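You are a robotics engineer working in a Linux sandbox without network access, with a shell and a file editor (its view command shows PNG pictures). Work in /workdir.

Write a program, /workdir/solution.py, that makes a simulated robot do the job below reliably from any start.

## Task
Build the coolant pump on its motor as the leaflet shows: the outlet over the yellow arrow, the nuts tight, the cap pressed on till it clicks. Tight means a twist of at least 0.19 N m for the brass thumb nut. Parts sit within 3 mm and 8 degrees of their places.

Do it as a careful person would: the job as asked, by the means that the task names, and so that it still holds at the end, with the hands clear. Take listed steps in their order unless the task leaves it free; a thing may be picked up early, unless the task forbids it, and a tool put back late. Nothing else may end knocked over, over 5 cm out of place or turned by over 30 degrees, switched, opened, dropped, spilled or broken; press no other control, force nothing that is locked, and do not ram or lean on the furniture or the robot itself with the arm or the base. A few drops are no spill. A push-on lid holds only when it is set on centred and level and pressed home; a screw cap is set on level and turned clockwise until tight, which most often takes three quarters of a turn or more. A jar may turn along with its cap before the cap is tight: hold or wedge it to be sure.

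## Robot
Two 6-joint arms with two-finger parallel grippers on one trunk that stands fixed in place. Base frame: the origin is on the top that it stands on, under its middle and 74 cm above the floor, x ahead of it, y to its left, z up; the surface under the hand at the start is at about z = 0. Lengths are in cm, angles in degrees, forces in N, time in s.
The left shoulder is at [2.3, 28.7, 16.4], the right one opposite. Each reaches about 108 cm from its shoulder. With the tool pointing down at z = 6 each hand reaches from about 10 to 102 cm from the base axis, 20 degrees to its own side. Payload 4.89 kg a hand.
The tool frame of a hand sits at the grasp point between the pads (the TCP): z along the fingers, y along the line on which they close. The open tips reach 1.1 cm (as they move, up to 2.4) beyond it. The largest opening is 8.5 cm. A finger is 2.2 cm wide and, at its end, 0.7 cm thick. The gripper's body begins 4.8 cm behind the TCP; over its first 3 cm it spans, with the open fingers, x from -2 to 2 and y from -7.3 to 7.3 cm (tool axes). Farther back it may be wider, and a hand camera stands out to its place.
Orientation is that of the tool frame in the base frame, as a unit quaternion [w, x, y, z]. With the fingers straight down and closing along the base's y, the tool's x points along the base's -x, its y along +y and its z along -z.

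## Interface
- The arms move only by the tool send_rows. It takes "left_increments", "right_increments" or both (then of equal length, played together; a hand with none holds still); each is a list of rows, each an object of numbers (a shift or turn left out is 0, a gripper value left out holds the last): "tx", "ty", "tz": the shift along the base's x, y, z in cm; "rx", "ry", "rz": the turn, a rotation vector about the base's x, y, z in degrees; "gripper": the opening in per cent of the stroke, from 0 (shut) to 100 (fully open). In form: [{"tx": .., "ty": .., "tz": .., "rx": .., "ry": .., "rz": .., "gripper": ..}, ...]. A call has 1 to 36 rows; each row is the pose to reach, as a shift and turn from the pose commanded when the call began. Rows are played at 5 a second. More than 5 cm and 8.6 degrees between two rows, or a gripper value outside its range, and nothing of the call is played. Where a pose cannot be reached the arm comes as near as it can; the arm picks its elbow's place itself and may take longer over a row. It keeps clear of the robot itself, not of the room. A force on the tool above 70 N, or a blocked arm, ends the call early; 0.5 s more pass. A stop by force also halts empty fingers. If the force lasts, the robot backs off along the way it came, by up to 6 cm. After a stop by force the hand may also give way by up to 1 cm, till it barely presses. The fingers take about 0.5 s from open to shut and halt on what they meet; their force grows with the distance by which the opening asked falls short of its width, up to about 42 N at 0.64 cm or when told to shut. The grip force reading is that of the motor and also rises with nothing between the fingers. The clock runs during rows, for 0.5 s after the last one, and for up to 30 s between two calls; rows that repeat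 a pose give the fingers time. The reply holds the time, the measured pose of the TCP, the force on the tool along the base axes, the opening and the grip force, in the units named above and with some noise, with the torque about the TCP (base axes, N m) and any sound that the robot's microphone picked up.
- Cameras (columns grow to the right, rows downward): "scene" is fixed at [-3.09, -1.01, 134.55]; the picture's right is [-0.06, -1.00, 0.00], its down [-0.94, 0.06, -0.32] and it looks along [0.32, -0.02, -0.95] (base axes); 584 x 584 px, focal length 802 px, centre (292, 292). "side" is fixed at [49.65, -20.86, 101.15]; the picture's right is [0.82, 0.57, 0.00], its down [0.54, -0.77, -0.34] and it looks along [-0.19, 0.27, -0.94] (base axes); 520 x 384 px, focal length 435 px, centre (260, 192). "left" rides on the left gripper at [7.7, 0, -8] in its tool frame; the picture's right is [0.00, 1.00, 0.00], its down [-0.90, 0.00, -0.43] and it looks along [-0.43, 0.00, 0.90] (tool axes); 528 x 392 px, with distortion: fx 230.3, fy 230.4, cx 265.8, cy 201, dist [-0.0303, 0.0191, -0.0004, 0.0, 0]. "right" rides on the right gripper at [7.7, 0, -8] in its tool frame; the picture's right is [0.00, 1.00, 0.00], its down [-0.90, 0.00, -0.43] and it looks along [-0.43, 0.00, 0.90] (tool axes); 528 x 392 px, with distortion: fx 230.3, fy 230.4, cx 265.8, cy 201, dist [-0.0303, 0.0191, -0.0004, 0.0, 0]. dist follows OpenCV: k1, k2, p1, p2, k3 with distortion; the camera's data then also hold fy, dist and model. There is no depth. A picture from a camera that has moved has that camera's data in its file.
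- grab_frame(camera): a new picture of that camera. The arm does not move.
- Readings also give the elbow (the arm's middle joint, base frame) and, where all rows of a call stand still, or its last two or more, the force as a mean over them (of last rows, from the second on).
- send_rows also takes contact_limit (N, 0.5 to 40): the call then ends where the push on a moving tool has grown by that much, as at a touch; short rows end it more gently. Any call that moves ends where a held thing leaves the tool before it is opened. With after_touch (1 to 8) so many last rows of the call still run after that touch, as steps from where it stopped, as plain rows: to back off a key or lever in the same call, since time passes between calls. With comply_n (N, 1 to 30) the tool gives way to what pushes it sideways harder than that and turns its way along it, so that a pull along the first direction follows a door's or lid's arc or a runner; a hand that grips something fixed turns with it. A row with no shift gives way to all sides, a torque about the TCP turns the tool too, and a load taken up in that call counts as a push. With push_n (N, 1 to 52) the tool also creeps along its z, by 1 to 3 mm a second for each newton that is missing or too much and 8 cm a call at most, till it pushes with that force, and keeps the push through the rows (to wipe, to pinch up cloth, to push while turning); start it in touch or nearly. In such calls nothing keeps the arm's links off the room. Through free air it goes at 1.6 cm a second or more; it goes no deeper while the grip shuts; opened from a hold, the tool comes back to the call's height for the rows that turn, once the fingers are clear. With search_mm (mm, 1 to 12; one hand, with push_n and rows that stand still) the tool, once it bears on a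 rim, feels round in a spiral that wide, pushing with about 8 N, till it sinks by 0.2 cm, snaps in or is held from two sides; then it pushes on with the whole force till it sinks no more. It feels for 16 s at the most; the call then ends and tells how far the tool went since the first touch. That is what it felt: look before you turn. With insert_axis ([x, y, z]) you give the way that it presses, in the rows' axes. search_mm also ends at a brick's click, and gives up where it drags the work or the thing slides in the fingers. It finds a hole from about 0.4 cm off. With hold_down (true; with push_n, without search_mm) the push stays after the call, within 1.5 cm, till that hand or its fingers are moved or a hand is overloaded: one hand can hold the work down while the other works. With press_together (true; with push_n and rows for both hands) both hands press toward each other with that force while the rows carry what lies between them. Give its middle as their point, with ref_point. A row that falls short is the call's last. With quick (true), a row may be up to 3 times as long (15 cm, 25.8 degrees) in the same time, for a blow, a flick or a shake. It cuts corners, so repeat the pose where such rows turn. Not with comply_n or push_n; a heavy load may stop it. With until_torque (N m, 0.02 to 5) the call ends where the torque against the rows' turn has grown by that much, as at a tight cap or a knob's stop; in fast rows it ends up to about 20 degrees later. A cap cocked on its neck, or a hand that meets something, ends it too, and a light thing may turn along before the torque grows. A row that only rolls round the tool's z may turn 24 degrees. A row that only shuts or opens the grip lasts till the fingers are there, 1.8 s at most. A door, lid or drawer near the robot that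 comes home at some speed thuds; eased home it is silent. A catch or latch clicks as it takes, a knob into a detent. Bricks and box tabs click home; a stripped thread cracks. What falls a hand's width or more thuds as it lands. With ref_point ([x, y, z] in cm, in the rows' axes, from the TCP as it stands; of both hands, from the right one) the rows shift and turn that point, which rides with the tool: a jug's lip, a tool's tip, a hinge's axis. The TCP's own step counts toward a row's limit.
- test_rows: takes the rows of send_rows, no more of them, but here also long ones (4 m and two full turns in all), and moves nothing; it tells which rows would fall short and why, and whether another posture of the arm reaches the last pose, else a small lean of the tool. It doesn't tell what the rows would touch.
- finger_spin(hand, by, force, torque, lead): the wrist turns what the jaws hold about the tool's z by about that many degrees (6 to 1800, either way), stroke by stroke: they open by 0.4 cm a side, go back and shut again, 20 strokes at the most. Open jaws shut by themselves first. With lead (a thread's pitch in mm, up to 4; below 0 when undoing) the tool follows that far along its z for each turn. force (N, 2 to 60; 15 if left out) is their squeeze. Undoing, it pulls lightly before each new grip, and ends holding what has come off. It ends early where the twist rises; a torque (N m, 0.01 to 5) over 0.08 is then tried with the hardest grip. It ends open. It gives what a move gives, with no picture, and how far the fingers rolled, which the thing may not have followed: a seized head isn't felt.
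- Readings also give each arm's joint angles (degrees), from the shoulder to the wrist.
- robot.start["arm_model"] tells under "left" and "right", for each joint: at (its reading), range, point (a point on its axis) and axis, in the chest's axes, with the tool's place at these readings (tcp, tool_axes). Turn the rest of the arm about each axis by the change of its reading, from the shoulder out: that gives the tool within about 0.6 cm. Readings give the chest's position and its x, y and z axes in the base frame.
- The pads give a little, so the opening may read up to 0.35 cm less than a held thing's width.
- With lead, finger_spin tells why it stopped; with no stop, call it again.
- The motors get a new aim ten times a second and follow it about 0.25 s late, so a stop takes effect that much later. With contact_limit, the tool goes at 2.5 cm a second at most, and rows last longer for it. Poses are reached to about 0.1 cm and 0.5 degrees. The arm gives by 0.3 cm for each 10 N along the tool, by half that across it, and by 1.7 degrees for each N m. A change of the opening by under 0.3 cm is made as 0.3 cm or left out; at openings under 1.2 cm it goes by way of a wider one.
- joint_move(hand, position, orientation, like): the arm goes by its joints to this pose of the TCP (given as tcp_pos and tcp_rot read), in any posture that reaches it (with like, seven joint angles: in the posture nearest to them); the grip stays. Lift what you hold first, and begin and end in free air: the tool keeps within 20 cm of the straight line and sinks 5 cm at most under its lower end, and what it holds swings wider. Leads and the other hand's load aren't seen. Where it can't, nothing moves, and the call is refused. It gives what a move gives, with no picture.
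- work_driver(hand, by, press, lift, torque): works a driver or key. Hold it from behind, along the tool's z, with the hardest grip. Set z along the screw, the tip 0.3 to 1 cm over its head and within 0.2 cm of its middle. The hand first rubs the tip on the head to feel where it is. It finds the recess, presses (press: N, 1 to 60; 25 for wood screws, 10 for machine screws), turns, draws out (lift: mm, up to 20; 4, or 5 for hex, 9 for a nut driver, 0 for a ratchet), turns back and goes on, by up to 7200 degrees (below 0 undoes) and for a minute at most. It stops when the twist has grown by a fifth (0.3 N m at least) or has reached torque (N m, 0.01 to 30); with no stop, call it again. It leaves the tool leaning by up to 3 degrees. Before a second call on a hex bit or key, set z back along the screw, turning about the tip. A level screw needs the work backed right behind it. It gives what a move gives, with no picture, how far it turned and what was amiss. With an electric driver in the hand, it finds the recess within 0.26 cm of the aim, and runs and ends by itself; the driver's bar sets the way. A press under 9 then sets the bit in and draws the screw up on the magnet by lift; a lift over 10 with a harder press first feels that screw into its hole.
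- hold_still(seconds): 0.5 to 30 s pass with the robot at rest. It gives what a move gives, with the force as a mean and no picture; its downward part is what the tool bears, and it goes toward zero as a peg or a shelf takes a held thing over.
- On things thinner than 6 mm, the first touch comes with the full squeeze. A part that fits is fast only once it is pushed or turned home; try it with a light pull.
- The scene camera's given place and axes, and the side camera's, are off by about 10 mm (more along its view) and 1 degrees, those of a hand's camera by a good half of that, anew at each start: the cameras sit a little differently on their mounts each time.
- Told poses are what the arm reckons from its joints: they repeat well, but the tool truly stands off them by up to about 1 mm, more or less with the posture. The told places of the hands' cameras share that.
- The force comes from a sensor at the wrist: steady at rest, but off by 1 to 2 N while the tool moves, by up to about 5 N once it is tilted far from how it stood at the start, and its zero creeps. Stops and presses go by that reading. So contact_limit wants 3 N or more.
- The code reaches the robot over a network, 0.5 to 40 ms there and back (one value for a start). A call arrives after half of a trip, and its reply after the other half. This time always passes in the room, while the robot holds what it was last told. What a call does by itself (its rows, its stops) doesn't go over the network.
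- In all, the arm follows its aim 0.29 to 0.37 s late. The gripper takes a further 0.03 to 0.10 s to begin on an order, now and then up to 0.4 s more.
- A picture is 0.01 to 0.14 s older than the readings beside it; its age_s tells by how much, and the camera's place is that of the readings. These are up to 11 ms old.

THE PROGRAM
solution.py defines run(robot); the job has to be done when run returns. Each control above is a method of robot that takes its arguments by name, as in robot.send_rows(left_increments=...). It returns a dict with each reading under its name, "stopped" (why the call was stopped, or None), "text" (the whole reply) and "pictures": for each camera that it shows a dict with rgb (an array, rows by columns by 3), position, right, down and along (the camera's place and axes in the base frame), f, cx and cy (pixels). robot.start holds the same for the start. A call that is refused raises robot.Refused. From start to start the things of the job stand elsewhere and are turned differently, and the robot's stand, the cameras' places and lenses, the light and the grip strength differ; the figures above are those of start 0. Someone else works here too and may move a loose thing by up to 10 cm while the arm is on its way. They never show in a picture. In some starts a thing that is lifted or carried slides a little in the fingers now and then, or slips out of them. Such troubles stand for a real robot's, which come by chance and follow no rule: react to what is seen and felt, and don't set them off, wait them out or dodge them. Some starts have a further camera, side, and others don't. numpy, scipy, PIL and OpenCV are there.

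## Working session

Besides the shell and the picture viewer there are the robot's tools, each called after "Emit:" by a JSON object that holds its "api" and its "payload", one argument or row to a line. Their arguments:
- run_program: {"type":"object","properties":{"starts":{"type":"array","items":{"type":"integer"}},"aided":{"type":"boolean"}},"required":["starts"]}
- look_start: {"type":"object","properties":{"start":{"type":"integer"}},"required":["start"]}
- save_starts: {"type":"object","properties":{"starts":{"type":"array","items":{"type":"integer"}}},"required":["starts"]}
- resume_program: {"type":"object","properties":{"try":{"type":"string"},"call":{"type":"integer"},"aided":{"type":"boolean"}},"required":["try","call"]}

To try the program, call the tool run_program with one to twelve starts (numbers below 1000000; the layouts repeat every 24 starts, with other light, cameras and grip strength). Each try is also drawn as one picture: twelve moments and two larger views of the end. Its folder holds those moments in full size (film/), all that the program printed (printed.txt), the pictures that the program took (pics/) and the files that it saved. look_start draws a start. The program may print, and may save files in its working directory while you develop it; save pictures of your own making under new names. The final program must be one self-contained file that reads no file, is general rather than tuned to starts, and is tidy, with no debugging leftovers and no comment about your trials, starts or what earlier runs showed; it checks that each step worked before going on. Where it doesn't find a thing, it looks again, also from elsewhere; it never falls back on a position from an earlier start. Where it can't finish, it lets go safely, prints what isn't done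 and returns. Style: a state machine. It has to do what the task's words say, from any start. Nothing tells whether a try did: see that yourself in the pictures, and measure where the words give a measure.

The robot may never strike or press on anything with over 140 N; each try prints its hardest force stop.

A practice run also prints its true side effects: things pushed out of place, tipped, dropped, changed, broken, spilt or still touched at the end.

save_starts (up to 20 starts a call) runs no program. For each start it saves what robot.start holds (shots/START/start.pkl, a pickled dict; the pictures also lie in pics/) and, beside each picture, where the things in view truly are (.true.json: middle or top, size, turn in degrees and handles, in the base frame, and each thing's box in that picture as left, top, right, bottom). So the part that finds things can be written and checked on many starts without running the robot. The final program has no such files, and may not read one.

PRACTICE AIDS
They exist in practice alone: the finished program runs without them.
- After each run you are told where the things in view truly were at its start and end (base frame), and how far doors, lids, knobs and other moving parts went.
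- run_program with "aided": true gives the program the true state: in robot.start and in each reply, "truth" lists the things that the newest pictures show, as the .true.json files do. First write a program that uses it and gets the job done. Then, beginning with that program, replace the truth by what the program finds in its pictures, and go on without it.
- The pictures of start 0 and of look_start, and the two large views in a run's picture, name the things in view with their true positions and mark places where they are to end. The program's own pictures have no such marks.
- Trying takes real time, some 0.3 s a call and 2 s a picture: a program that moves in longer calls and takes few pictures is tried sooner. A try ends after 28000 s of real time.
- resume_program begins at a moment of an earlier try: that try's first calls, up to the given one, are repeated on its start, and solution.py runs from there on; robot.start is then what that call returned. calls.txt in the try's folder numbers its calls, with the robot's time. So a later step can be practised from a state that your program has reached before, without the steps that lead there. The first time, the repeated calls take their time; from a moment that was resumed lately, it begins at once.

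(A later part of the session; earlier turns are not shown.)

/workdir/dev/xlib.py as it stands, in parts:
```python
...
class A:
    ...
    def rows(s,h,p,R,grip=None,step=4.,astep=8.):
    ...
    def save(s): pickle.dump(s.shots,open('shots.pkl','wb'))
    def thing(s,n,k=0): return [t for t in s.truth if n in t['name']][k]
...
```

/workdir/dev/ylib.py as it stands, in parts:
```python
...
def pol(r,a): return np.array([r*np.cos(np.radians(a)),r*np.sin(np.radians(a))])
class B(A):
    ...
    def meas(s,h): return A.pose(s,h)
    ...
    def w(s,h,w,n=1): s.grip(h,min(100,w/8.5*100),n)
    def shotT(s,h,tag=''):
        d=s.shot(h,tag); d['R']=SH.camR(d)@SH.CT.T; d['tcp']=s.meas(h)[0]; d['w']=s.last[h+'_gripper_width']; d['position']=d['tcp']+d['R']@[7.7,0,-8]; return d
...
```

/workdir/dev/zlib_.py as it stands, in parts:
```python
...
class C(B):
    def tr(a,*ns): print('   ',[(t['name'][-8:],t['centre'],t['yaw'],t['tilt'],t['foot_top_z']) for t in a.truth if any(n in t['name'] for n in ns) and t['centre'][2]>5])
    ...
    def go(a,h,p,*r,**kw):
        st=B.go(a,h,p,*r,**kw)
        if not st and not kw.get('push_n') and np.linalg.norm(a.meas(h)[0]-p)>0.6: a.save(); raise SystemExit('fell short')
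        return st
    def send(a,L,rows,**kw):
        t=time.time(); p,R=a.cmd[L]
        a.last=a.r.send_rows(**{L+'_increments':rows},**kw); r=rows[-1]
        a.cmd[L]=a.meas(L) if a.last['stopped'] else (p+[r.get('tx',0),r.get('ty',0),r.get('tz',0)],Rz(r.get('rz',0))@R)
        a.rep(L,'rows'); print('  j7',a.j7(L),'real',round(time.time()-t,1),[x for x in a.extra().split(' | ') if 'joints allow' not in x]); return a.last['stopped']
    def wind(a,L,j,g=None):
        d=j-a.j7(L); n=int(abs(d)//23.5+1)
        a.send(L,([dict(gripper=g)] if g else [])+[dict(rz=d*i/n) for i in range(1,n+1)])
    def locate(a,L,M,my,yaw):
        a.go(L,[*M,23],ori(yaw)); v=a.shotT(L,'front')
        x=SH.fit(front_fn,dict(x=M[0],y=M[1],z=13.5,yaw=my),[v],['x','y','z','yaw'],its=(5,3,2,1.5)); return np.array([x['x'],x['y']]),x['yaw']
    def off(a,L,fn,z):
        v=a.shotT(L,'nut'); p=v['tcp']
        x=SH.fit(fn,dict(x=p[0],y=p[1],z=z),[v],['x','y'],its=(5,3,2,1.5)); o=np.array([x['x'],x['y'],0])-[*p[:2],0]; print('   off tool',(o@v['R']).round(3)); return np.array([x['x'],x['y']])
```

View /workdir/runs/018_start0/film.png

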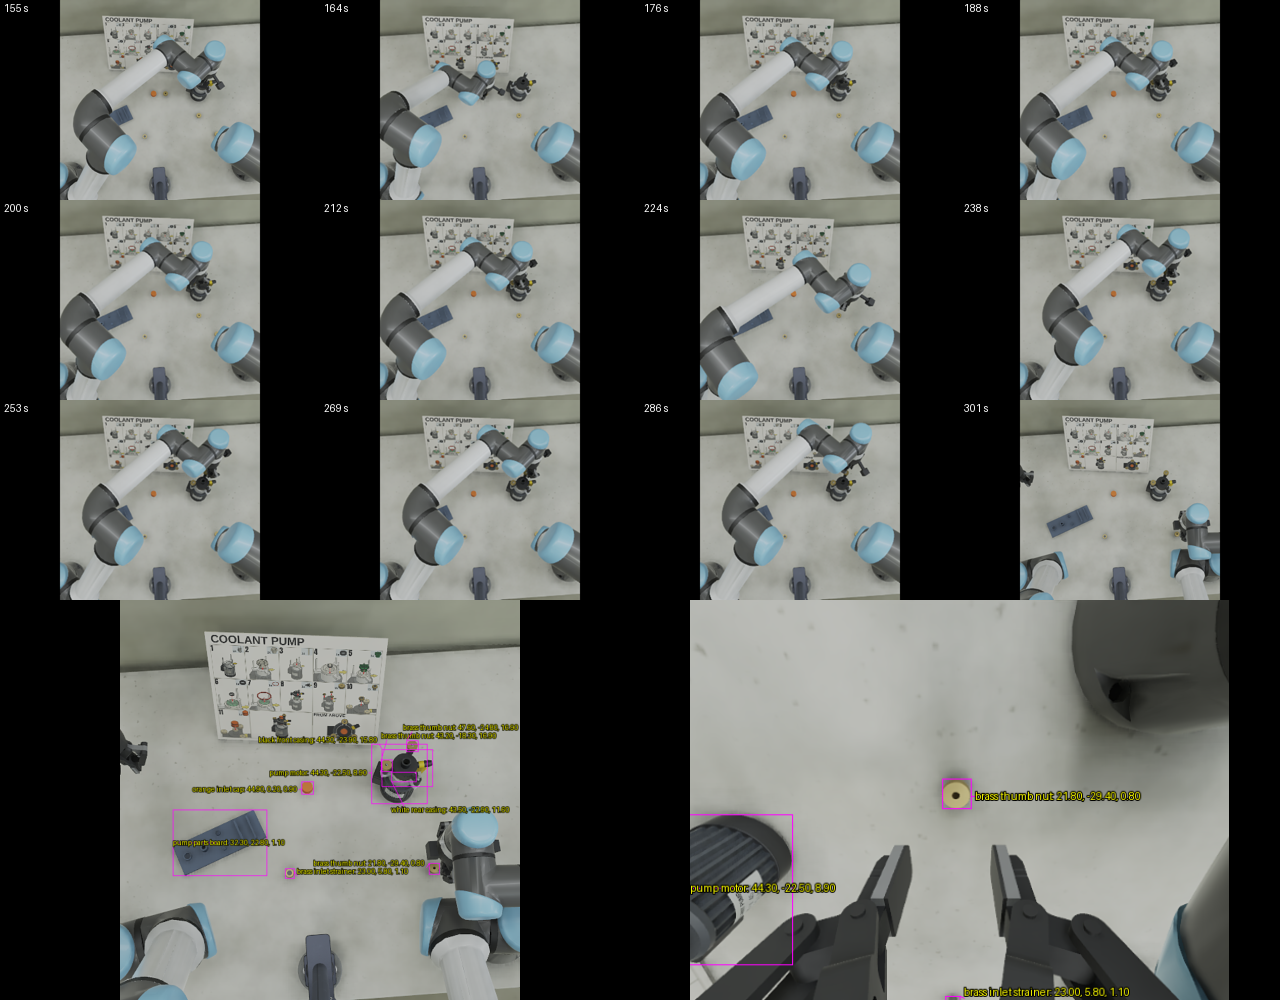

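```bash
cd /workdir; cat > dev/kin.py <<'EOF'
import numpy as np
UP=np.array([0,0,1.])
def ik(s,p,R):
    B=np.array([6,42*s,16.4]); t=R[:,2]; W3=p-24.2*t; v=W3-B; rho=np.hypot(v[0],v[1])
    if rho<13.5: return None
    h=np.arctan2(v[1],v[0])+s*np.arcsin(13.4/rho)
    d=np.array([np.cos(h),np.sin(h),0]); m=-s*np.array([-d[1],d[0],0])
    j6=np.arccos(t@m); a=np.arctan2(-t[2],t@d); e=np.sin(a)*d+np.cos(a)*UP
    W2=W3-10*e; u=(W2-B)@d; z=(W2-B)[2]; D=np.hypot(u,z)
    c=(D*D-42.5**2-39.2**2)/(2*42.5*39.2)
    if abs(c)>1: return None
    j4=np.arccos(c); j2=np.arctan2(u,z)-np.arctan2(39.2*np.sin(j4),42.5+39.2*c)
    j7=np.arctan2(np.cross(-e,R[:,0])@(-s*t),-e@R[:,0])
    j5=j2+j4-a+np.pi/2
    S=B+13.8*m; E=S+42.5*(np.sin(j2)*d+np.cos(j2)*UP)
    return np.degrees([-s*h,j2,j4,j5,j6,j7]),dict(B=B,S=S,E=E,F=E-13.1*m,W1=W2-12.7*m,W2=W2,W3=W3)
EOF
cat > solution.py <<'EOF'
import sys; sys.path.insert(0,'/workdir/dev')
from zlib_ import *
from kin import ik
def run(robot):
    a=C(robot); L='right'
    M=np.array([43.54,-22.86])
    a.go('left',[*M,28]); a.go('left',[35,60,40],ori(0),grip=50)
    a.go(L,[40,-60,40],ori(0),grip=50)
    for h,s in(('left',1),('right',-1)): print(ik(s,*a.meas(h))[0].round(1),a.last[h+'_joint angles'])
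    def test(h,path):
        p0,R0=a.cmd[h]; rows=[]
        for p,R in path:
            rv=Rot.from_matrix(R@R0.T).as_rotvec(degrees=True)
            rows.append(dict(zip(('tx','ty','tz','rx','ry','rz'),map(float,[*(np.array(p)-p0),*rv]))))
        t=time.time(); r=robot.test_rows(**{h+'_increments':rows}); return r,time.time()-t
    N=[21.8,-29.4]
    for h,s in(('left',1),('right',-1)):
      for yaw in range(-180,180,45):
        r,t=test(h,[([40,-20,30],ori(yaw/2)),([*N,25],ori(yaw))]+[([*N,z],ori(yaw)) for z in(20,15,12,9,6,3)])
        print(h,yaw,ik(s,np.array([*N,3]),ori(yaw))[0].round(),round(t,2),r['text'])
    print(r)
EOF
```

```text
(no output)
```

Emit:
{"api": "resume_program", "payload": {
  "try": "017_start0",
  "call": 212,
  "aided": true
}}

```text
start 0: the program ran to its end; ended at 295 s after 19 calls; force stops 0; side effects: none; picture: runs/019_start0/film.png
truly, at the start (base frame, cm): pump motor middle [44.3, -22.5, 8.9], turned -116.0 degrees; white rear casing middle [36.2, -8.8, 2.1], turned -138.0 degrees; ceramic spindle middle [30.8, 26.5, 3.4], turned -68.0 degrees; carbon thrust ring middle [30.6, 21.6, 1.7], turned -68.0 degrees; carbon thrust ring middle [34.5, 23.2, 1.7], turned -68.0 degrees; green impeller middle [27.5, -1.5, 1.5], turned 87.0 degrees; red casing seal middle [34.9, 16.3, 1.6], turned -68.0 degrees; black front casing middle [20.2, -16.2, 2.3], turned -163.0 degrees; brass inlet strainer middle [23.0, 5.8, 1.1], turned -51.0 degrees; brass thumb nut middle [44.5, -6.0, 0.8], turned -74.0 degrees; brass thumb nut middle [31.7, -21.7, 0.8], turned 28.0 degrees; brass thumb nut middle [21.8, -29.4, 0.8], turned -66.0 degrees; orange inlet cap middle [44.9, 0.2, 0.9], turned -149.0 degrees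; pump leaflet middle [67.5, 0.9, 13.3], turned -97.0 degrees; pump parts board middle [32.3, 22.8, 1.1], turned -68.0 degrees
truly, at the end (base frame, cm): pump motor middle [44.3, -22.5, 8.9], turned -116.0 degrees; white rear casing middle [43.5, -22.9, 11.6], turned -131.0 degrees; green impeller middle [43.5, -23.0, 12.7], turned 92.0 degrees; red casing seal middle [43.5, -22.8, 13.3], turned -27.0 degrees; black front casing middle [44.3, -23.9, 15.8], turned -116.0 degrees; brass inlet strainer middle [23.0, 5.8, 1.1], turned -51.0 degrees; brass thumb nut middle [43.2, -18.3, 16.9], turned 170.0 degrees; brass thumb nut middle [47.6, -24.8, 16.9], turned -93.0 degrees; brass thumb nut middle [21.8, -29.4, 0.8], turned -66.0 degrees; orange inlet cap middle [44.9, 0.2, 0.9], turned -149.0 degrees
23.  90. -93.] 0.16 right hand would fall short: row 6, 7, 8 (row 6: the arm would meet the robot's body; short by 3.1 cm and 0.0 degrees; no clear posture reaches the last pose from here; it does with the tool turned by [-11.0, -11.0, 0.0] degrees about the base axes)
right 135 [  -3.  -41.  164.  123.   90. -138.] 0.14 right hand would fall short: row 7, 8 (row 7: the arm would meet the robot's body; short by 1.0 cm and 0.0 degrees; no clear posture reaches the last pose from here; it does with the tool turned by [-11.0, -11.0, 0.0] degrees about the base axes)
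{'stopped': None, 'text': "right hand would fall short: row 7, 8 (row 7: the arm would meet the robot's body; short by 1.0 cm and 0.0 degrees; no clear posture reaches the last pose from here; it does with the tool turned by [-11.0, -11.0, 0.0] degrees about the base axes)", 'right hand would fall short': "row 7, 8 (row 7: the arm would meet the robot's body; short by 1.0 cm and 0.0 degrees; no clear posture reaches the last pose from here; it does with the tool turned by [-11.0, -11.0, 0.0] degrees about the base axes)", 'truth': [{'name': 'pump motor', 'centre': [44.3, -22.5, 8.9], 'size': [11.6, 9.6, 17.8], 'yaw': -116.0, 'tilt': 0, 'foot_top_z': [0.0, 17.8]}, {'name': 'white rear casing', 'centre': [43.5, -22.9, 11.6], 'size': [5.8, 5.8, 4.1], 'yaw': -131.0, 'tilt': 0, 'foot_top_z': [9.5, 13.6]}, {'name': 'green impeller', 'centre': [43.5, -23.0, 12.7], 'size': [4.2, 4.2, 3.0], 'yaw': 92.0, 'tilt': 0, 'foot_top_z': [11.2, 14.2]}, {'name': 'red casing seal', 'centre': [43.5, -22.8, 13.3], 'size': [5.7, 5.7, 0.4], 'yaw': -27.0, 'tilt': 0, 'foot_top_z': [13.1, 13.5]}, {'name': 'black front casing', 'centre': [44.3, -23.9, 15.8], 'size': [10.6, 8.4, 4.6], 'yaw': -116.0, 'tilt': 0, 'foot_top_z': [13.5, 18.1]}, {'name': 'brass inlet strainer', 'centre': [23.0, 5.8, 1.1], 'size': [2.2, 2.2, 2.1], 'yaw': -51.0, 'tilt': 0, 'foot_top_z': [0.0, 2.1]}, {'name': 'brass thumb nut', 'centre': [43.2, -18.3, 16.9], 'size': [2.5, 2.4, 1.5], 'yaw': 170.0, 'tilt': 0, 'foot_top_z': [16.1, 17.6]}, {'name': 'brass thumb nut', 'centre': [47.6, -24.8, 16.9], 'size': [2.5, 2.4, 1.5], 'yaw': -93.0, 'tilt': 0, 'foot_top_z': [16.1, 17.6]}, {'name': 'brass thumb nut', 'centre': [21.8, -29.4, 0.8], 'size': [2.5, 2.4, 1.5], 'yaw': -66.0, 'tilt': 0, 'foot_top_z': [0.0, 1.5]}, {'name': 'orange inlet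 cap', 'centre': [44.9, 0.2, 0.9], 'size': [2.8, 2.8, 1.8], 'yaw': -149.0, 'tilt': 0, 'foot_top_z': [0.0, 1.8]}], 'pictures': {}}
```

```bash
cd /workdir; cut -c1-900 runs/019*/printed.txt
```

```text
go left t 287.9 stop None [43.54, -22.87, 27.98] want [43.54, -22.86, 28.0] F [0.1, -0.1, -0.8] T [0.01, 0.03, 0.0] w 3.17 0.0
go left t 292.9 stop None [35.02, 59.99, 39.97] want [35.0, 60.0, 40.0] F [0.4, -0.1, -0.6] T [0.02, 0.05, 0.02] w 4.29 0.1
go right t 294.6 stop None [39.97, -59.93, 40.02] want [40.0, -60.0, 40.0] F [-0.1, 0.3, -0.4] T [-0.04, -0.03, -0.01] w 4.29 0.1
[-54.8 -23.4 100.6  77.4  90.  -54.7] [-54.8, -23.4, 0.0, 100.5, 77.3, 90.1, -54.8]
[-48.2 -17.2  96.6  79.4  90.  -48.2] [-48.3, -17.1, 0.0, 96.5, 79.4, 90.0, -48.3]
left -180 [  67.   42.   80.  122.   90. -113.] 0.23 left hand would fall short: row 2, 3, 4, 5, 6, 7, 8 (row 2: the arm would meet the other arm; short by 5.0 cm and 21.0 degrees; no clear posture reaches the last pose from here)
left -135 [ 67.  42.  80. 122.  90. -68.] 0.24 left hand would fall short: row 2, 3, 4, 5, 6, 7, 8 (row 2: the arm would meet the other arm; short by 5.1 cm and 16.0 degrees; no clear posture reaches the last pose from here)
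left -90 [ 67.  42.  80. 122.  90. -23.] 0.23 left hand would fall short: row 2, 3, 4, 5, 6, 7, 8 (row 2: the arm would meet the other arm; short by 5.1 cm and 11.0 degrees; no clear posture reaches the last pose from here)
left -45 [ 67.  42.  80. 122.  90.  22.] 0.29 left hand would fall short: row 2, 3, 4, 5, 6, 7, 8 (row 2: the arm would meet the other arm; short by 5.0 cm and 5.0 degrees; no clear posture reaches the last pose from here)
left 0 [ 67.  42.  80. 122.  90.  67.] 0.34 left hand would fall short: row 2, 3, 4, 5, 6, 7, 8 (row 2: the arm would meet the other arm; short by 5.8 cm and 0.0 degrees; no clear posture reaches the last pose from here)
left 45 [ 67.  42.  80. 122.  90. 112.] 0.35 left hand would fall short: row 2, 3, 4, 5, 6, 7, 8 (row 2: the arm would meet the other arm; short by 5.0 cm and 5.0 degrees; no clear posture reaches the last pose from here)
left 90 [ 67.  42.  80. 122.  90. 157.] 0.36 left hand would fall short: row 2, 3, 4, 5, 6, 7, 8 (row 2: the arm would meet the other arm; short by 5.0 cm and 11.0 degrees; no clear posture reaches the last pose from here)
left 135 [  67.   42.   80.  122.   90. -158.] 0.22 left hand would fall short: row 2, 3, 4, 5, 6, 7, 8 (row 2: joint 6 at its end (1 is at the shoulder); short by 6.6 cm and 22.0 degrees; no clear posture reaches the last pose from here)
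right -180 [ -3. -41. 164. 123.  90. 177.] 0.2 right hand would fall short: row 7, 8 (row 7: the arm would meet the robot's body; short by 2.0 cm and 0.0 degrees; another posture of the arm reaches the last pose)
right -135 [ -3. -41. 164. 123.  90. 132.] 0.21 right hand would fall short: row 7, 8 (row 7: the arm would meet the robot's body; short by 1.0 cm and 0.0 degrees; no clear posture reaches the last pose from here; it does with the tool turned by [-11.0, -11.0, 0.0] degrees about the base axes)
right -90 [ -3. -41. 164. 123.  90.  87.] 0.21 right hand would fall short: row 6, 7, 8 (row 6: the arm would meet the robot's body; short by 3.1 cm and 0.0 degrees; no clear posture reaches the last pose from here; it does with the tool turned by [0.0, 15.0, 0.0] degrees about the base axes)
right -45 [ -3. -41. 164. 123.  90.  42.] 0.2 right hand would fall short: row 7, 8 (row 7: the arm would meet the robot's body; short by 1.0 cm and 0.0 degrees; no clear posture reaches the last pose from here; it does with the tool turned by [-11.0, 11.0, 0.0] degrees about the base axes)
right 0 [ -3. -41. 164. 123.  90.  -3.] 0.22 right hand would fall short: row 5, 6, 7, 8 (row 5: the arm would meet the robot's body; short by 1.8 cm and 0.0 degrees; no clear posture reaches the last pose from here; it does with the tool turned by [-11.0, 11.0, 0.0] degrees about the base axes)
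right 45 [ -3. -41. 164. 123.  90. -48.] 0.13 right hand would fall short: row 7, 8 (row 7: the arm would meet the robot's body; short by 1.0 cm and 0.0 degrees; no clear posture reaches the last pose from here; it does with the tool turned by [-11.0, -11.0, 0.0] degrees about the base axes)
right 90 [ -3. -41. 164. 123.  90. -93.] 0.16 right hand would fall short: row 6, 7, 8 (row 6: the arm would meet the robot's body; short by 3.1 cm and 0.0 degrees; no clear posture reaches the last pose from here; it does with the tool turned by [-11.0, -11.0, 0.0] degrees about the base axes)
right 135 [  -3.  -41.  164.  123.   90. -138.] 0.14 right hand would fall short: row 7, 8 (row 7: the arm would meet the robot's body; short by 1.0 cm and 0.0 degrees; no clear posture reaches the last pose from here; it does with the tool turned by [-11.0, -11.0, 0.0] degrees about the base axes)
{'stopped': None, 'text': "right hand would fall short: row 7, 8 (row 7: the arm would meet the robot's body; short by 1.0 cm and 0.0 degrees; no clear posture reaches the last pose from here; it does with the tool turned by [-11.0, -11.0, 0.0] degrees about the base axes)", 'right hand would fall short': "row 7, 8 (row 7: the arm would meet the robot's body; short by 1.0 cm and 0.0 degrees; no clear posture reaches the last pose from here; it does with the tool turned by [-11.0, -11.0, 0.0] degrees about the base axes)", 'truth': [{'name': 'pump motor', 'centre': [44.3, -22.5, 8.9], 'size': [11.6, 9.6, 17.8], 'yaw': -116.0, 'tilt': 0, 'foot_top_z': [0.0, 17.8]}, {'name': 'white rear casing', 'centre': [43.5, -22.9, 11.6], 'size': [5.8, 5.8, 4.1], 'yaw': -131.0, 'tilt': 0, 'foot_top_z': [9.5, 13.6]}, {'name': 'green impeller', 'centre': [43.5, -23.0, 12.7], 'size': [4.2, 4.2, 3.0], 'yaw'
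```

```bash
cd /workdir; cat > solution.py <<'EOF'
import sys; sys.path.insert(0,'/workdir/dev')
from zlib_ import *
def run(robot):
    a=C(robot); L='left'
    M=np.array([43.54,-22.86]); my=-85.6; op=3.2/8.5*100
    a.go('right',[35,-50,68],ori(0)); a.go('right',[31,-22,68],ori(0))
    M,my=a.locate(L,M,my,my+120); S=M+pol(4.5,my+300)+[0,.04]; a.go(L,[*M,25],ori(-60))
    N=np.array([21.8,-29.4])
    a.go(L,[*N,25],ori(-150),grip=50); a.go(L,[*N,5]); N=a.off(L,nut_fn,0)
    a.go(L,[*N,.6+2.4],step=1,contact_limit=10); a.w(L,0,1); a.off(L,nut_fn,0)
    a.go(L,[*N,25]); a.go(L,[*S,25]); a.go(L,[*S,21.2]); a.wind(L,162)
    for k in range(4):
        a.go(L,[*S,18.8],step=.3,contact_limit=6); S=a.meas(L)[0][:2]
        if a.meas(L)[0][2]<19.85: break
    else: return a.save()
    a.shotT(L,'down'); a.tr('nut')
    for k in range(6):
        st=a.send(L,[dict(rz=-23.5*i,tz=-0.0065*i,gripper=0.) for i in range(0,15)],until_torque=0.15)
        if st: break
        a.wind(L,162,op); a.off(L,nut_fn,16.7-.091*(k+1))
    a.tr('nut','front'); a.w(L,0)
    for k in range(16):
        if a.j7(L)<-150: break
        a.send(L,[dict(rz=-10.*i) for i in (1,2,2)]); a.shotT(L,'t'); a.tr('nut','motor','front')
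        if abs(a.last[L+'_ft_torque'][2])>0.33 or abs(a.thing('motor')['yaw']+116)>10: break
    a.w(L,3.2); a.shotT(L,'tight'); a.tr('nut','front','motor'); a.go(L,[*S,23])
    a.save()
EOF
```

```text
(no output)
```

Emit:
{"api": "resume_program", "payload": {
  "try": "017_start0",
  "call": 212,
  "aided": true
}}

```text
start 0: the program ran to its end; ended at 386 s after 70 calls; force stops 0; side effects: none; picture: runs/020_start0/film.png
truly, at the start (base frame, cm): pump motor middle [44.3, -22.5, 8.9], turned -116.0 degrees; white rear casing middle [36.2, -8.8, 2.1], turned -138.0 degrees; ceramic spindle middle [30.8, 26.5, 3.4], turned -68.0 degrees; carbon thrust ring middle [30.6, 21.6, 1.7], turned -68.0 degrees; carbon thrust ring middle [34.5, 23.2, 1.7], turned -68.0 degrees; green impeller middle [27.5, -1.5, 1.5], turned 87.0 degrees; red casing seal middle [34.9, 16.3, 1.6], turned -68.0 degrees; black front casing middle [20.2, -16.2, 2.3], turned -163.0 degrees; brass inlet strainer middle [23.0, 5.8, 1.1], turned -51.0 degrees; brass thumb nut middle [44.5, -6.0, 0.8], turned -74.0 degrees; brass thumb nut middle [31.7, -21.7, 0.8], turned 28.0 degrees; brass thumb nut middle [21.8, -29.4, 0.8], turned -66.0 degrees; orange inlet cap middle [44.9, 0.2, 0.9], turned -149.0 degrees; pump leaflet middle [67.5, 0.9, 13.3], turned -97.0 degrees; pump parts board middle [32.3, 22.8, 1.1], turned -68.0 degrees
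truly, at the end (base frame, cm): pump motor middle [44.9, -22.8, 8.9], turned -126.0 degrees; white rear casing middle [44.1, -23.1, 11.6], turned -141.0 degrees; green impeller middle [44.0, -23.1, 12.7], turned 82.0 degrees; black front casing middle [44.6, -24.2, 15.8], turned -126.0 degrees; brass inlet strainer middle [23.0, 5.8, 1.1], turned -51.0 degrees; brass thumb nut middle [44.6, -18.6, 16.9], turned 172.0 degrees; brass thumb nut middle [47.8, -25.7, 16.9], turned -102.0 degrees; brass thumb nut middle [40.0, -24.9, 16.8], turned 101.0 degrees; orange inlet cap middle [44.9, 0.2, 0.9], turned -149.0 degrees; pump leaflet middle [67.5, 0.9, 13.3], turned -97.0 degrees
16.9], 170.0, 0, [16.1, 17.6]), ('humb nut', [47.6, -24.8, 16.9], -93.0, 0, [16.1, 17.6]), ('humb nut', [39.8, -25.3, 16.8], 159.0, 0, [16.1, 17.6])]
rows left t 378.1 stop None [39.86, -25.35, 19.07] want None F [0.0, 0.5, -3.0] T [-0.07, 0.08, 0.05] w 2.48 42.2
  j7 -77.9 real 11.2 []
    [('mp motor', [44.3, -22.5, 8.9], -116.0, 0, [0.0, 17.8]), ('t casing', [44.2, -23.9, 15.8], -116.0, 1, [13.5, 18.2]), ('humb nut', [43.2, -18.3, 16.9], 170.0, 0, [16.1, 17.6]), ('humb nut', [47.6, -24.8, 16.9], -93.0, 0, [16.1, 17.6]), ('humb nut', [39.8, -25.3, 16.8], 139.0, 0, [16.1, 17.6])]
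rows left t 379.4 stop None [39.84, -25.33, 19.17] want None F [0.3, 0.4, -1.3] T [-0.04, 0.05, 0.08] w 2.41 41.8
  j7 -97.7 real 11.1 []
    [('mp motor', [44.3, -22.5, 8.9], -116.0, 0, [0.0, 17.8]), ('t casing', [44.2, -23.9, 15.8], -116.0, 1, [13.5, 18.2]), ('humb nut', [43.2, -18.3, 16.9], 171.0, 0, [16.1, 17.6]), ('humb nut', [47.6, -24.8, 16.9], -93.0, 0, [16.1, 17.6]), ('humb nut', [39.8, -25.3, 16.8], 135.0, 0, [16.1, 17.6])]
rows left t 380.7 stop None [39.84, -25.33, 19.17] want None F [0.1, 0.1, -0.3] T [0.04, 0.03, 0.04] w 2.41 42.3
  j7 -117.5 real 12.6 []
    [('mp motor', [44.3, -22.5, 8.9], -116.0, 0, [0.0, 17.8]), ('t casing', [44.2, -23.9, 15.8], -116.0, 1, [13.5, 18.2]), ('humb nut', [43.2, -18.3, 16.9], 174.0, 0, [16.1, 17.6]), ('humb nut', [47.6, -24.8, 16.9], -93.0, 0, [16.1, 17.6]), ('humb nut', [39.8, -25.3, 16.8], 119.0, 0, [16.1, 17.6])]
rows left t 381.9 stop None [39.98, -25.19, 19.2] want None F [2.4, 4.9, -0.1] T [0.41, -0.13, 0.19] w 2.41 41.9
  j7 -137.7 real 10.8 []
    [('mp motor', [44.9, -23.0, 9.0], -127.0, 1, [-0.1, 18.1]), ('t casing', [44.6, -24.6, 15.9], -127.0, 2, [13.4, 18.4]), ('humb nut', [44.7, -19.0, 17.1], 168.0, 1, [16.3, 17.9]), ('humb nut', [47.7, -26.1, 16.9], -105.0, 1, [16.2, 17.7]), ('humb nut', [40.0, -25.2, 16.9], 100.0, 2, [16.1, 17.7])]
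grip left t 384.8 stop None [40.06, -25.11, 19.1] want None F [0.1, 0.0, 0.3] T [0.0, 0.04, 0.0] w 3.2 0.2
left joints allow a turn about the tool's z of: [30.0, -310.0]
    [('mp motor', [44.9, -22.8, 8.9], -126.0, 0, [0.0, 17.8]), ('t casing', [44.6, -24.2, 15.8], -126.0, 1, [13.5, 18.2]), ('humb nut', [44.6, -18.6, 16.9], 172.0, 0, [16.1, 17.6]), ('humb nut', [47.8, -25.7, 16.9], -102.0, 0, [16.1, 17.6]), ('humb nut', [40.0, -24.9, 16.8], 101.0, 0, [16.1, 17.6])]
go left t 385.7 stop None [39.87, -25.27, 23.06] want [39.85, -25.31, 23.0] F [0.4, 0.0, 0.2] T [0.0, 0.08, -0.01] w 3.2 0.1
```

```bash
cd /workdir; cut -c1-500 runs/020*/printed.txt | grep -v 'joints allow' | grep -v '^go.*stop None' | sed 's/want None//; s/stop None//; s/rows left//; s/the force on the tool changed.*got//' | awk '/^  j7|off tool/{printf "%s",$0; next}{printf "\n%s",$0}'
```

```text
x=43.564(0.012) y=-22.880(0.009) z=13.506(0.028) yaw=-85.562(0.128) | med 0.366 260
x=21.757(0.008) y=-29.401(0.007) | med 0.141 82   off tool [-0.052 -0.075 -0.   ]
grip left t 302.8  [21.73, -29.44, 2.99]  F [0.4, 0.1, 0.4] T [-0.03, 0.08, 0.02] w 2.48 41.6
x=21.741(0.008) y=-29.381(0.009) | med 0.26 68   off tool [ 0.039 -0.045  0.   ]
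 t 310.2  [39.87, -25.36, 21.26]  F [0.1, 0.1, -0.4] T [-0.03, 0.04, 0.02] w 2.48 41.6  j7 161.9 real 4.9 []
go left t 311.7 stop stopped in row 5 (left hand):  [39.87, -25.37, 20.65] want [39.85, -25.38, 18.8] F [0.0, 1.4, -0.1] T [-0.05, 0.1, 0.02] w 2.48 41.4
go left t 313.4 stop stopped in row 6 (left hand):  [39.85, -25.31, 19.68] want [39.87, -25.37, 18.8] F [0.3, 0.5, 1.1] T [-0.05, 0.08, 0.02] w 2.48 41.7
    [('humb nut', [43.2, -18.3, 16.9], 170.0, 0, [16.1, 17.6]), ('humb nut', [47.6, -24.8, 16.9], -93.0, 0, [16.1, 17.6]), ('humb nut', [39.8, -25.3, 17.4], -168.0, 0, [16.7, 18.2])]
 t 317.0  [39.82, -25.32, 19.6]  F [-3.0, 1.7, 0.1] T [-0.05, 0.04, 0.05] w 2.48 41.6  j7 -167.2 real 25.0 []
 t 321.1  [39.84, -25.32, 19.59]  F [0.4, -0.1, 0.4] T [0.02, 0.1, 0.02] w 3.17 0.1  j7 162.1 real 6.6 []
x=39.875(0.007) y=-25.334(0.008) | med 0.231 81   off tool [ 0.025 -0.028 -0.   ]
 t 325.0  [39.84, -25.33, 19.51]  F [1.1, 0.4, 0.1] T [-0.03, 0.15, 0.05] w 2.44 41.7  j7 -166.7 real 25.6 []
 t 328.8  [39.86, -25.34, 19.48]  F [-0.1, 0.3, -0.4] T [-0.04, 0.01, 0.03] w 3.2 0.0  j7 162.0 real 6.5 []
x=39.895(0.007) y=-25.347(0.009) | med 0.267 81   off tool [ 0.018 -0.031 -0.   ]
 t 332.8  [39.83, -25.34, 19.39]  F [0.3, 0.3, -0.1] T [-0.02, 0.08, 0.05] w 2.41 42.1  j7 -167.0 real 26.2 []
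 t 336.9  [39.83, -25.35, 19.38]  F [0.1, 0.4, 0.0] T [-0.05, 0.04, 0.01] w 3.2 0.0  j7 162.0 real 5.4 []
x=39.869(0.008) y=-25.333(0.009) | med 0.32 78   off tool [-0.003 -0.043 -0.   ]
 t 341.2  [39.84, -25.35, 19.32]  F [0.3, -0.1, 0.1] T [0.0, 0.08, 0.04] w 2.41 42.1  j7 -167.2 real 28.6 []
 t 345.2  [39.83, -25.35, 19.34]  F [-0.1, 0.1, 0.0] T [-0.02, 0.0, 0.02] w 3.2 0.0  j7 162.2 real 5.8 []
x=39.874(0.008) y=-25.332(0.009) | med 0.262 69   off tool [-0.002 -0.047  0.   ]
 t 349.1  [39.84, -25.35, 19.26]  F [0.2, -0.2, 0.0] T [0.01, 0.07, 0.03] w 2.44 41.7  j7 -166.8 real 24.5 []
 t 353.0  [39.84, -25.36, 19.24]  F [0.1, 0.3, 0.2] T [-0.05, 0.04, 0.01] w 3.23 0.1  j7 161.9 real 4.4 []
x=39.878(0.009) y=-25.332(0.011) | med 0.335 75   off tool [-0.014 -0.045 -0.   ]
 t 356.9  [39.84, -25.36, 19.16]  F [0.3, -0.2, 0.3] T [0.0, 0.07, 0.04] w 2.48 42.0  j7 -167.3 real 26.1 []
 t 361.0  [39.84, -25.37, 19.16]  F [-0.1, 0.2, 0.1] T [-0.03, 0.02, 0.01] w 3.17 0.0  j7 162.2 real 6.4 []
x=39.868(0.007) y=-25.345(0.009) | med 0.259 76   off tool [-0.014 -0.035 -0.   ]
    [('t casing', [44.2, -23.9, 15.8], -116.0, 0, [13.5, 18.1]), ('humb nut', [43.2, -18.3, 16.9], 170.0, 0, [16.1, 17.6]), ('humb nut', [47.6, -24.8, 16.9], -93.0, 0, [16.1, 17.6]), ('humb nut', [39.8, -25.3, 16.9], 19.0, 0, [16.1, 17.6])]
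grip left t 362.1  [39.83, -25.37, 19.16]  F [-0.7, 0.0, 0.7] T [-0.04, 0.05, 0.01] w 2.48 42.0
 t 363.4  [39.82, -25.38, 19.16]  F [-0.3, 0.4, 0.0] T [-0.06, 0.02, 0.01] w 2.48 41.3  j7 142.4 real 7.1 []
    [('mp motor', [44.3, -22.5, 8.9], -116.0, 0, [0.0, 17.8]), ('t casing', [44.2, -23.9, 15.8], -116.0, 0, [13.5, 18.1]), ('humb nut', [43.2, -18.3, 16.9], 170.0, 0, [16.1, 17.6]), ('humb nut', [47.6, -24.8, 16.9], -93.0, 0, [16.1, 17.6]), ('humb nut', [39.8, -25.3, 16.9], -1.0, 0, [16.1, 17.6])]
 t 364.6  [39.81, -25.37, 19.15]  F [0.3, 0.0, -0.1] T [0.03, 0.1, -0.01] w 2.48 42.1  j7 122.2 real 8.0 []
    [('mp motor', [44.3, -22.5, 8.9], -116.0, 0, [0.0, 17.8]), ('t casing', [44.2, -23.9, 15.8], -116.0, 0, [13.5, 18.1]), ('humb nut', [43.2, -18.3, 16.9], 170.0, 0, [16.1, 17.6]), ('humb nut', [47.6, -24.8, 16.9], -93.0, 0, [16.1, 17.6]), ('humb nut', [39.8, -25.3, 16.9], -21.0, 0, [16.1, 17.6])]
 t 365.9  [39.81, -25.37, 19.15]  F [-0.2, 0.3, 0.3] T [-0.02, 0.02, -0.01] w 2.48 41.8  j7 102.2 real 7.9 []
    [('mp motor', [44.3, -22.5, 8.9], -116.0, 0, [0.0, 17.8]), ('t casing', [44.2, -23.9, 15.8], -116.0, 0, [13.5, 18.1]), ('humb nut', [43.2, -18.3, 16.9], 170.0, 0, [16.1, 17.6]), ('humb nut', [47.6, -24.8, 16.9], -93.0, 0, [16.1, 17.6]), ('humb nut', [39.8, -25.3, 16.9], -41.0, 0, [16.1, 17.6])]
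 t 367.1  [39.81, -25.37, 19.14]  F [-2.4, 0.7, 0.2] T [-0.02, 0.04, 0.03] w 2.48 42.0  j7 82.1 real 7.9 []
    [('mp motor', [44.3, -22.5, 8.9], -116.0, 0, [0.0, 17.8]), ('t casing', [44.2, -23.9, 15.8], -116.0, 0, [13.5, 18.1]), ('humb nut', [43.2, -18.3, 16.9], 170.0, 0, [16.1, 17.6]), ('humb nut', [47.6, -24.8, 16.9], -93.0, 0, [16.1, 17.6]), ('humb nut', [39.8, -25.3, 16.9], -61.0, 0, [16.1, 17.6])]
 t 368.4  [39.81, -25.36, 19.14]  F [-2.8, 1.6, 0.7] T [-0.1, 0.07, 0.02] w 2.48 41.7  j7 62.0 real 9.8 []
    [('mp motor', [44.3, -22.5, 8.9], -116.0, 0, [0.0, 17.8]), ('t casing', [44.2, -23.9, 15.8], -116.0, 0, [13.5, 18.1]), ('humb nut', [43.2, -18.3, 16.9], 170.0, 0, [16.1, 17.6]), ('humb nut', [47.6, -24.8, 16.9], -93.0, 0, [16.1, 17.6]), ('humb nut', [39.8, -25.3, 16.9], -81.0, 0, [16.1, 17.6])]
 t 369.7  [39.81, -25.35, 19.13]  F [-0.1, 0.8, 0.0] T [-0.01, 0.11, 0.0] w 2.48 41.4  j7 42.3 real 8.5 []
    [('mp motor', [44.3, -22.5, 8.9], -116.0, 0, [0.0, 17.8]), ('t casing', [44.2, -23.9, 15.8], -116.0, 0, [13.5, 18.1]), ('humb nut', [43.2, -18.3, 16.9], 170.0, 0, [16.1, 17.6]), ('humb nut', [47.6, -24.8, 16.9], -93.0, 0, [16.1, 17.6]), ('humb nut', [39.8, -25.4, 16.9], -101.0, 0, [16.1, 17.6])]
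 t 370.9  [39.82, -25.35, 19.12]  F [0.7, -0.1, 0.2] T [0.03, 0.1, 0.02] w 2.48 42.0  j7 22.3 real 8.7 []
    [('mp motor', [44.3, -22.5, 8.9], -116.0, 0, [0.0, 17.8]), ('t casing', [44.2, -23.9, 15.8], -116.0, 0, [13.5, 18.1]), ('humb nut', [43.2, -18.3, 16.9], 170.0, 0, [16.1, 17.6]), ('humb nut', [47.6, -24.8, 16.9], -93.0, 0, [16.1, 17.6]), ('humb nut', [39.8, -25.3, 16.9], -121.0, 0, [16.1, 17.6])]
 t 373.1  [39.82, -25.35, 19.12]  F [0.6, 0.6, -0.1] T [-0.05, 0.07, 0.0] w 2.48 41.7  j7 2.3 real 14.5 []
    [('mp motor', [44.3, -22.5, 8.9], -116.0, 0, [0.0, 17.8]), ('t casing', [44.2, -23.9, 15.8], -115.0, 0, [13.5, 18.1]), ('humb nut', [43.2, -18.3, 16.9], 170.0, 0, [16.1, 17.6]), ('humb nut', [47.6, -24.8, 16.9], -93.0, 0, [16.1, 17.6]), ('humb nut', [39.8, -25.3, 16.8], -141.0, 0, [16.1, 17.6])]
 t 374.4  [39.83, -25.34, 19.11]  F [0.6, 0.3, -3.1] T [-0.01, 0.06, 0.01] w 2.48 41.7  j7 -17.8 real 10.7 []
    [('mp motor', [44.3, -22.5, 8.9], -116.0, 0, [0.0, 17.8]), ('t casing', [44.2, -23.9, 15.8], -116.0, 0, [13.5, 18.2]), ('humb nut', [43.2, -18.3, 16.9], 170.0, 0, [16.1, 17.6]), ('humb nut', [47.6, -24.8, 16.9], -93.0, 0, [16.1, 17.6]), ('humb nut', [39.8, -25.3, 16.8], -161.0, 0, [16.1, 17.6])]
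 t 375.6  [39.83, -25.34, 19.11]  F [0.6, 0.6, -3.0] T [-0.07, 0.07, 0.02] w 2.48 41.7  j7 -37.6 real 10.7 []
    [('mp motor', [44.3, -22.5, 8.9], -116.0, 0, [0.0, 17.8]), ('t casing', [44.2, -23.9, 15.8], -116.0, 0, [13.5, 18.2]), ('humb nut', [43.2, -18.3, 16.9], 170.0, 0, [16.1, 17.6]), ('humb nut', [47.6, -24.8, 16.9], -93.0, 0, [16.1, 17.6]), ('humb nut', [39.8, -25.3, 16.8], 179.0, 0, [16.1, 17.6])]
 t 376.9  [39.86, -25.35, 19.07]  F [0.2, 0.5, -3.2] T [-0.07, 0.04, 0.06] w 2.48 41.8  j7 -57.7 real 9.9 []
    [('mp motor', [44.3, -22.5, 8.9], -116.0, 0, [0.0, 17.8]), ('t casing', [44.2, -23.9, 15.8], -116.0, 1, [13.5, 18.2]), ('humb nut', [43.2, -18.3, 16.9], 170.0, 0, [16.1, 17.6]), ('humb nut', [47.6, -24.8, 16.9], -93.0, 0, [16.1, 17.6]), ('humb nut', [39.8, -25.3, 16.8], 159.0, 0, [16.1, 17.6])]
 t 378.1  [39.86, -25.35, 19.07]  F [0.0, 0.5, -3.0] T [-0.07, 0.08, 0.05] w 2.48 42.2  j7 -77.9 real 11.2 []
    [('mp motor', [44.3, -22.5, 8.9], -116.0, 0, [0.0, 17.8]), ('t casing', [44.2, -23.9, 15.8], -116.0, 1, [13.5, 18.2]), ('humb nut', [43.2, -18.3, 16.9], 170.0, 0, [16.1, 17.6]), ('humb nut', [47.6, -24.8, 16.9], -93.0, 0, [16.1, 17.6]), ('humb nut', [39.8, -25.3, 16.8], 139.0, 0, [16.1, 17.6])]
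 t 379.4  [39.84, -25.33, 19.17]  F [0.3, 0.4, -1.3] T [-0.04, 0.05, 0.08] w 2.41 41.8  j7 -97.7 real 11.1 []
    [('mp motor', [44.3, -22.5, 8.9], -116.0, 0, [0.0, 17.8]), ('t casing', [44.2, -23.9, 15.8], -116.0, 1, [13.5, 18.2]), ('humb nut', [43.2, -18.3, 16.9], 171.0, 0, [16.1, 17.6]), ('humb nut', [47.6, -24.8, 16.9], -93.0, 0, [16.1, 17.6]), ('humb nut', [39.8, -25.3, 16.8], 135.0, 0, [16.1, 17.6])]
 t 380.7  [39.84, -25.33, 19.17]  F [0.1, 0.1, -0.3] T [0.04, 0.03, 0.04] w 2.41 42.3  j7 -117.5 real 12.6 []
    [('mp motor', [44.3, -22.5, 8.9], -116.0, 0, [0.0, 17.8]), ('t casing', [44.2, -23.9, 15.8], -116.0, 1, [13.5, 18.2]), ('humb nut', [43.2, -18.3, 16.9], 174.0, 0, [16.1, 17.6]), ('humb nut', [47.6, -24.8, 16.9], -93.0, 0, [16.1, 17.6]), ('humb nut', [39.8, -25.3, 16.8], 119.0, 0, [16.1, 17.6])]
 t 381.9  [39.98, -25.19, 19.2]  F [2.4, 4.9, -0.1] T [0.41, -0.13, 0.19] w 2.41 41.9  j7 -137.7 real 10.8 []
    [('mp motor', [44.9, -23.0, 9.0], -127.0, 1, [-0.1, 18.1]), ('t casing', [44.6, -24.6, 15.9], -127.0, 2, [13.4, 18.4]), ('humb nut', [44.7, -19.0, 17.1], 168.0, 1, [16.3, 17.9]), ('humb nut', [47.7, -26.1, 16.9], -105.0, 1, [16.2, 17.7]), ('humb nut', [40.0, -25.2, 16.9], 100.0, 2, [16.1, 17.7])]
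grip left t 384.8  [40.06, -25.11, 19.1]  F [0.1, 0.0, 0.3] T [0.0, 0.04, 0.0] w 3.2 0.2
    [('mp motor', [44.9, -22.8, 8.9], -126.0, 0, [0.0, 17.8]), ('t casing', [44.6, -24.2, 15.8], -126.0, 1, [13.5, 18.2]), ('humb nut', [44.6, -18.6, 16.9], 172.0, 0, [16.1, 17.6]), ('humb nut', [47.8, -25.7, 16.9], -102.0, 0, [16.1, 17.6]), ('humb nut', [40.0, -24.9, 16.8], 101.0, 0, [16.1, 17.6])]
```

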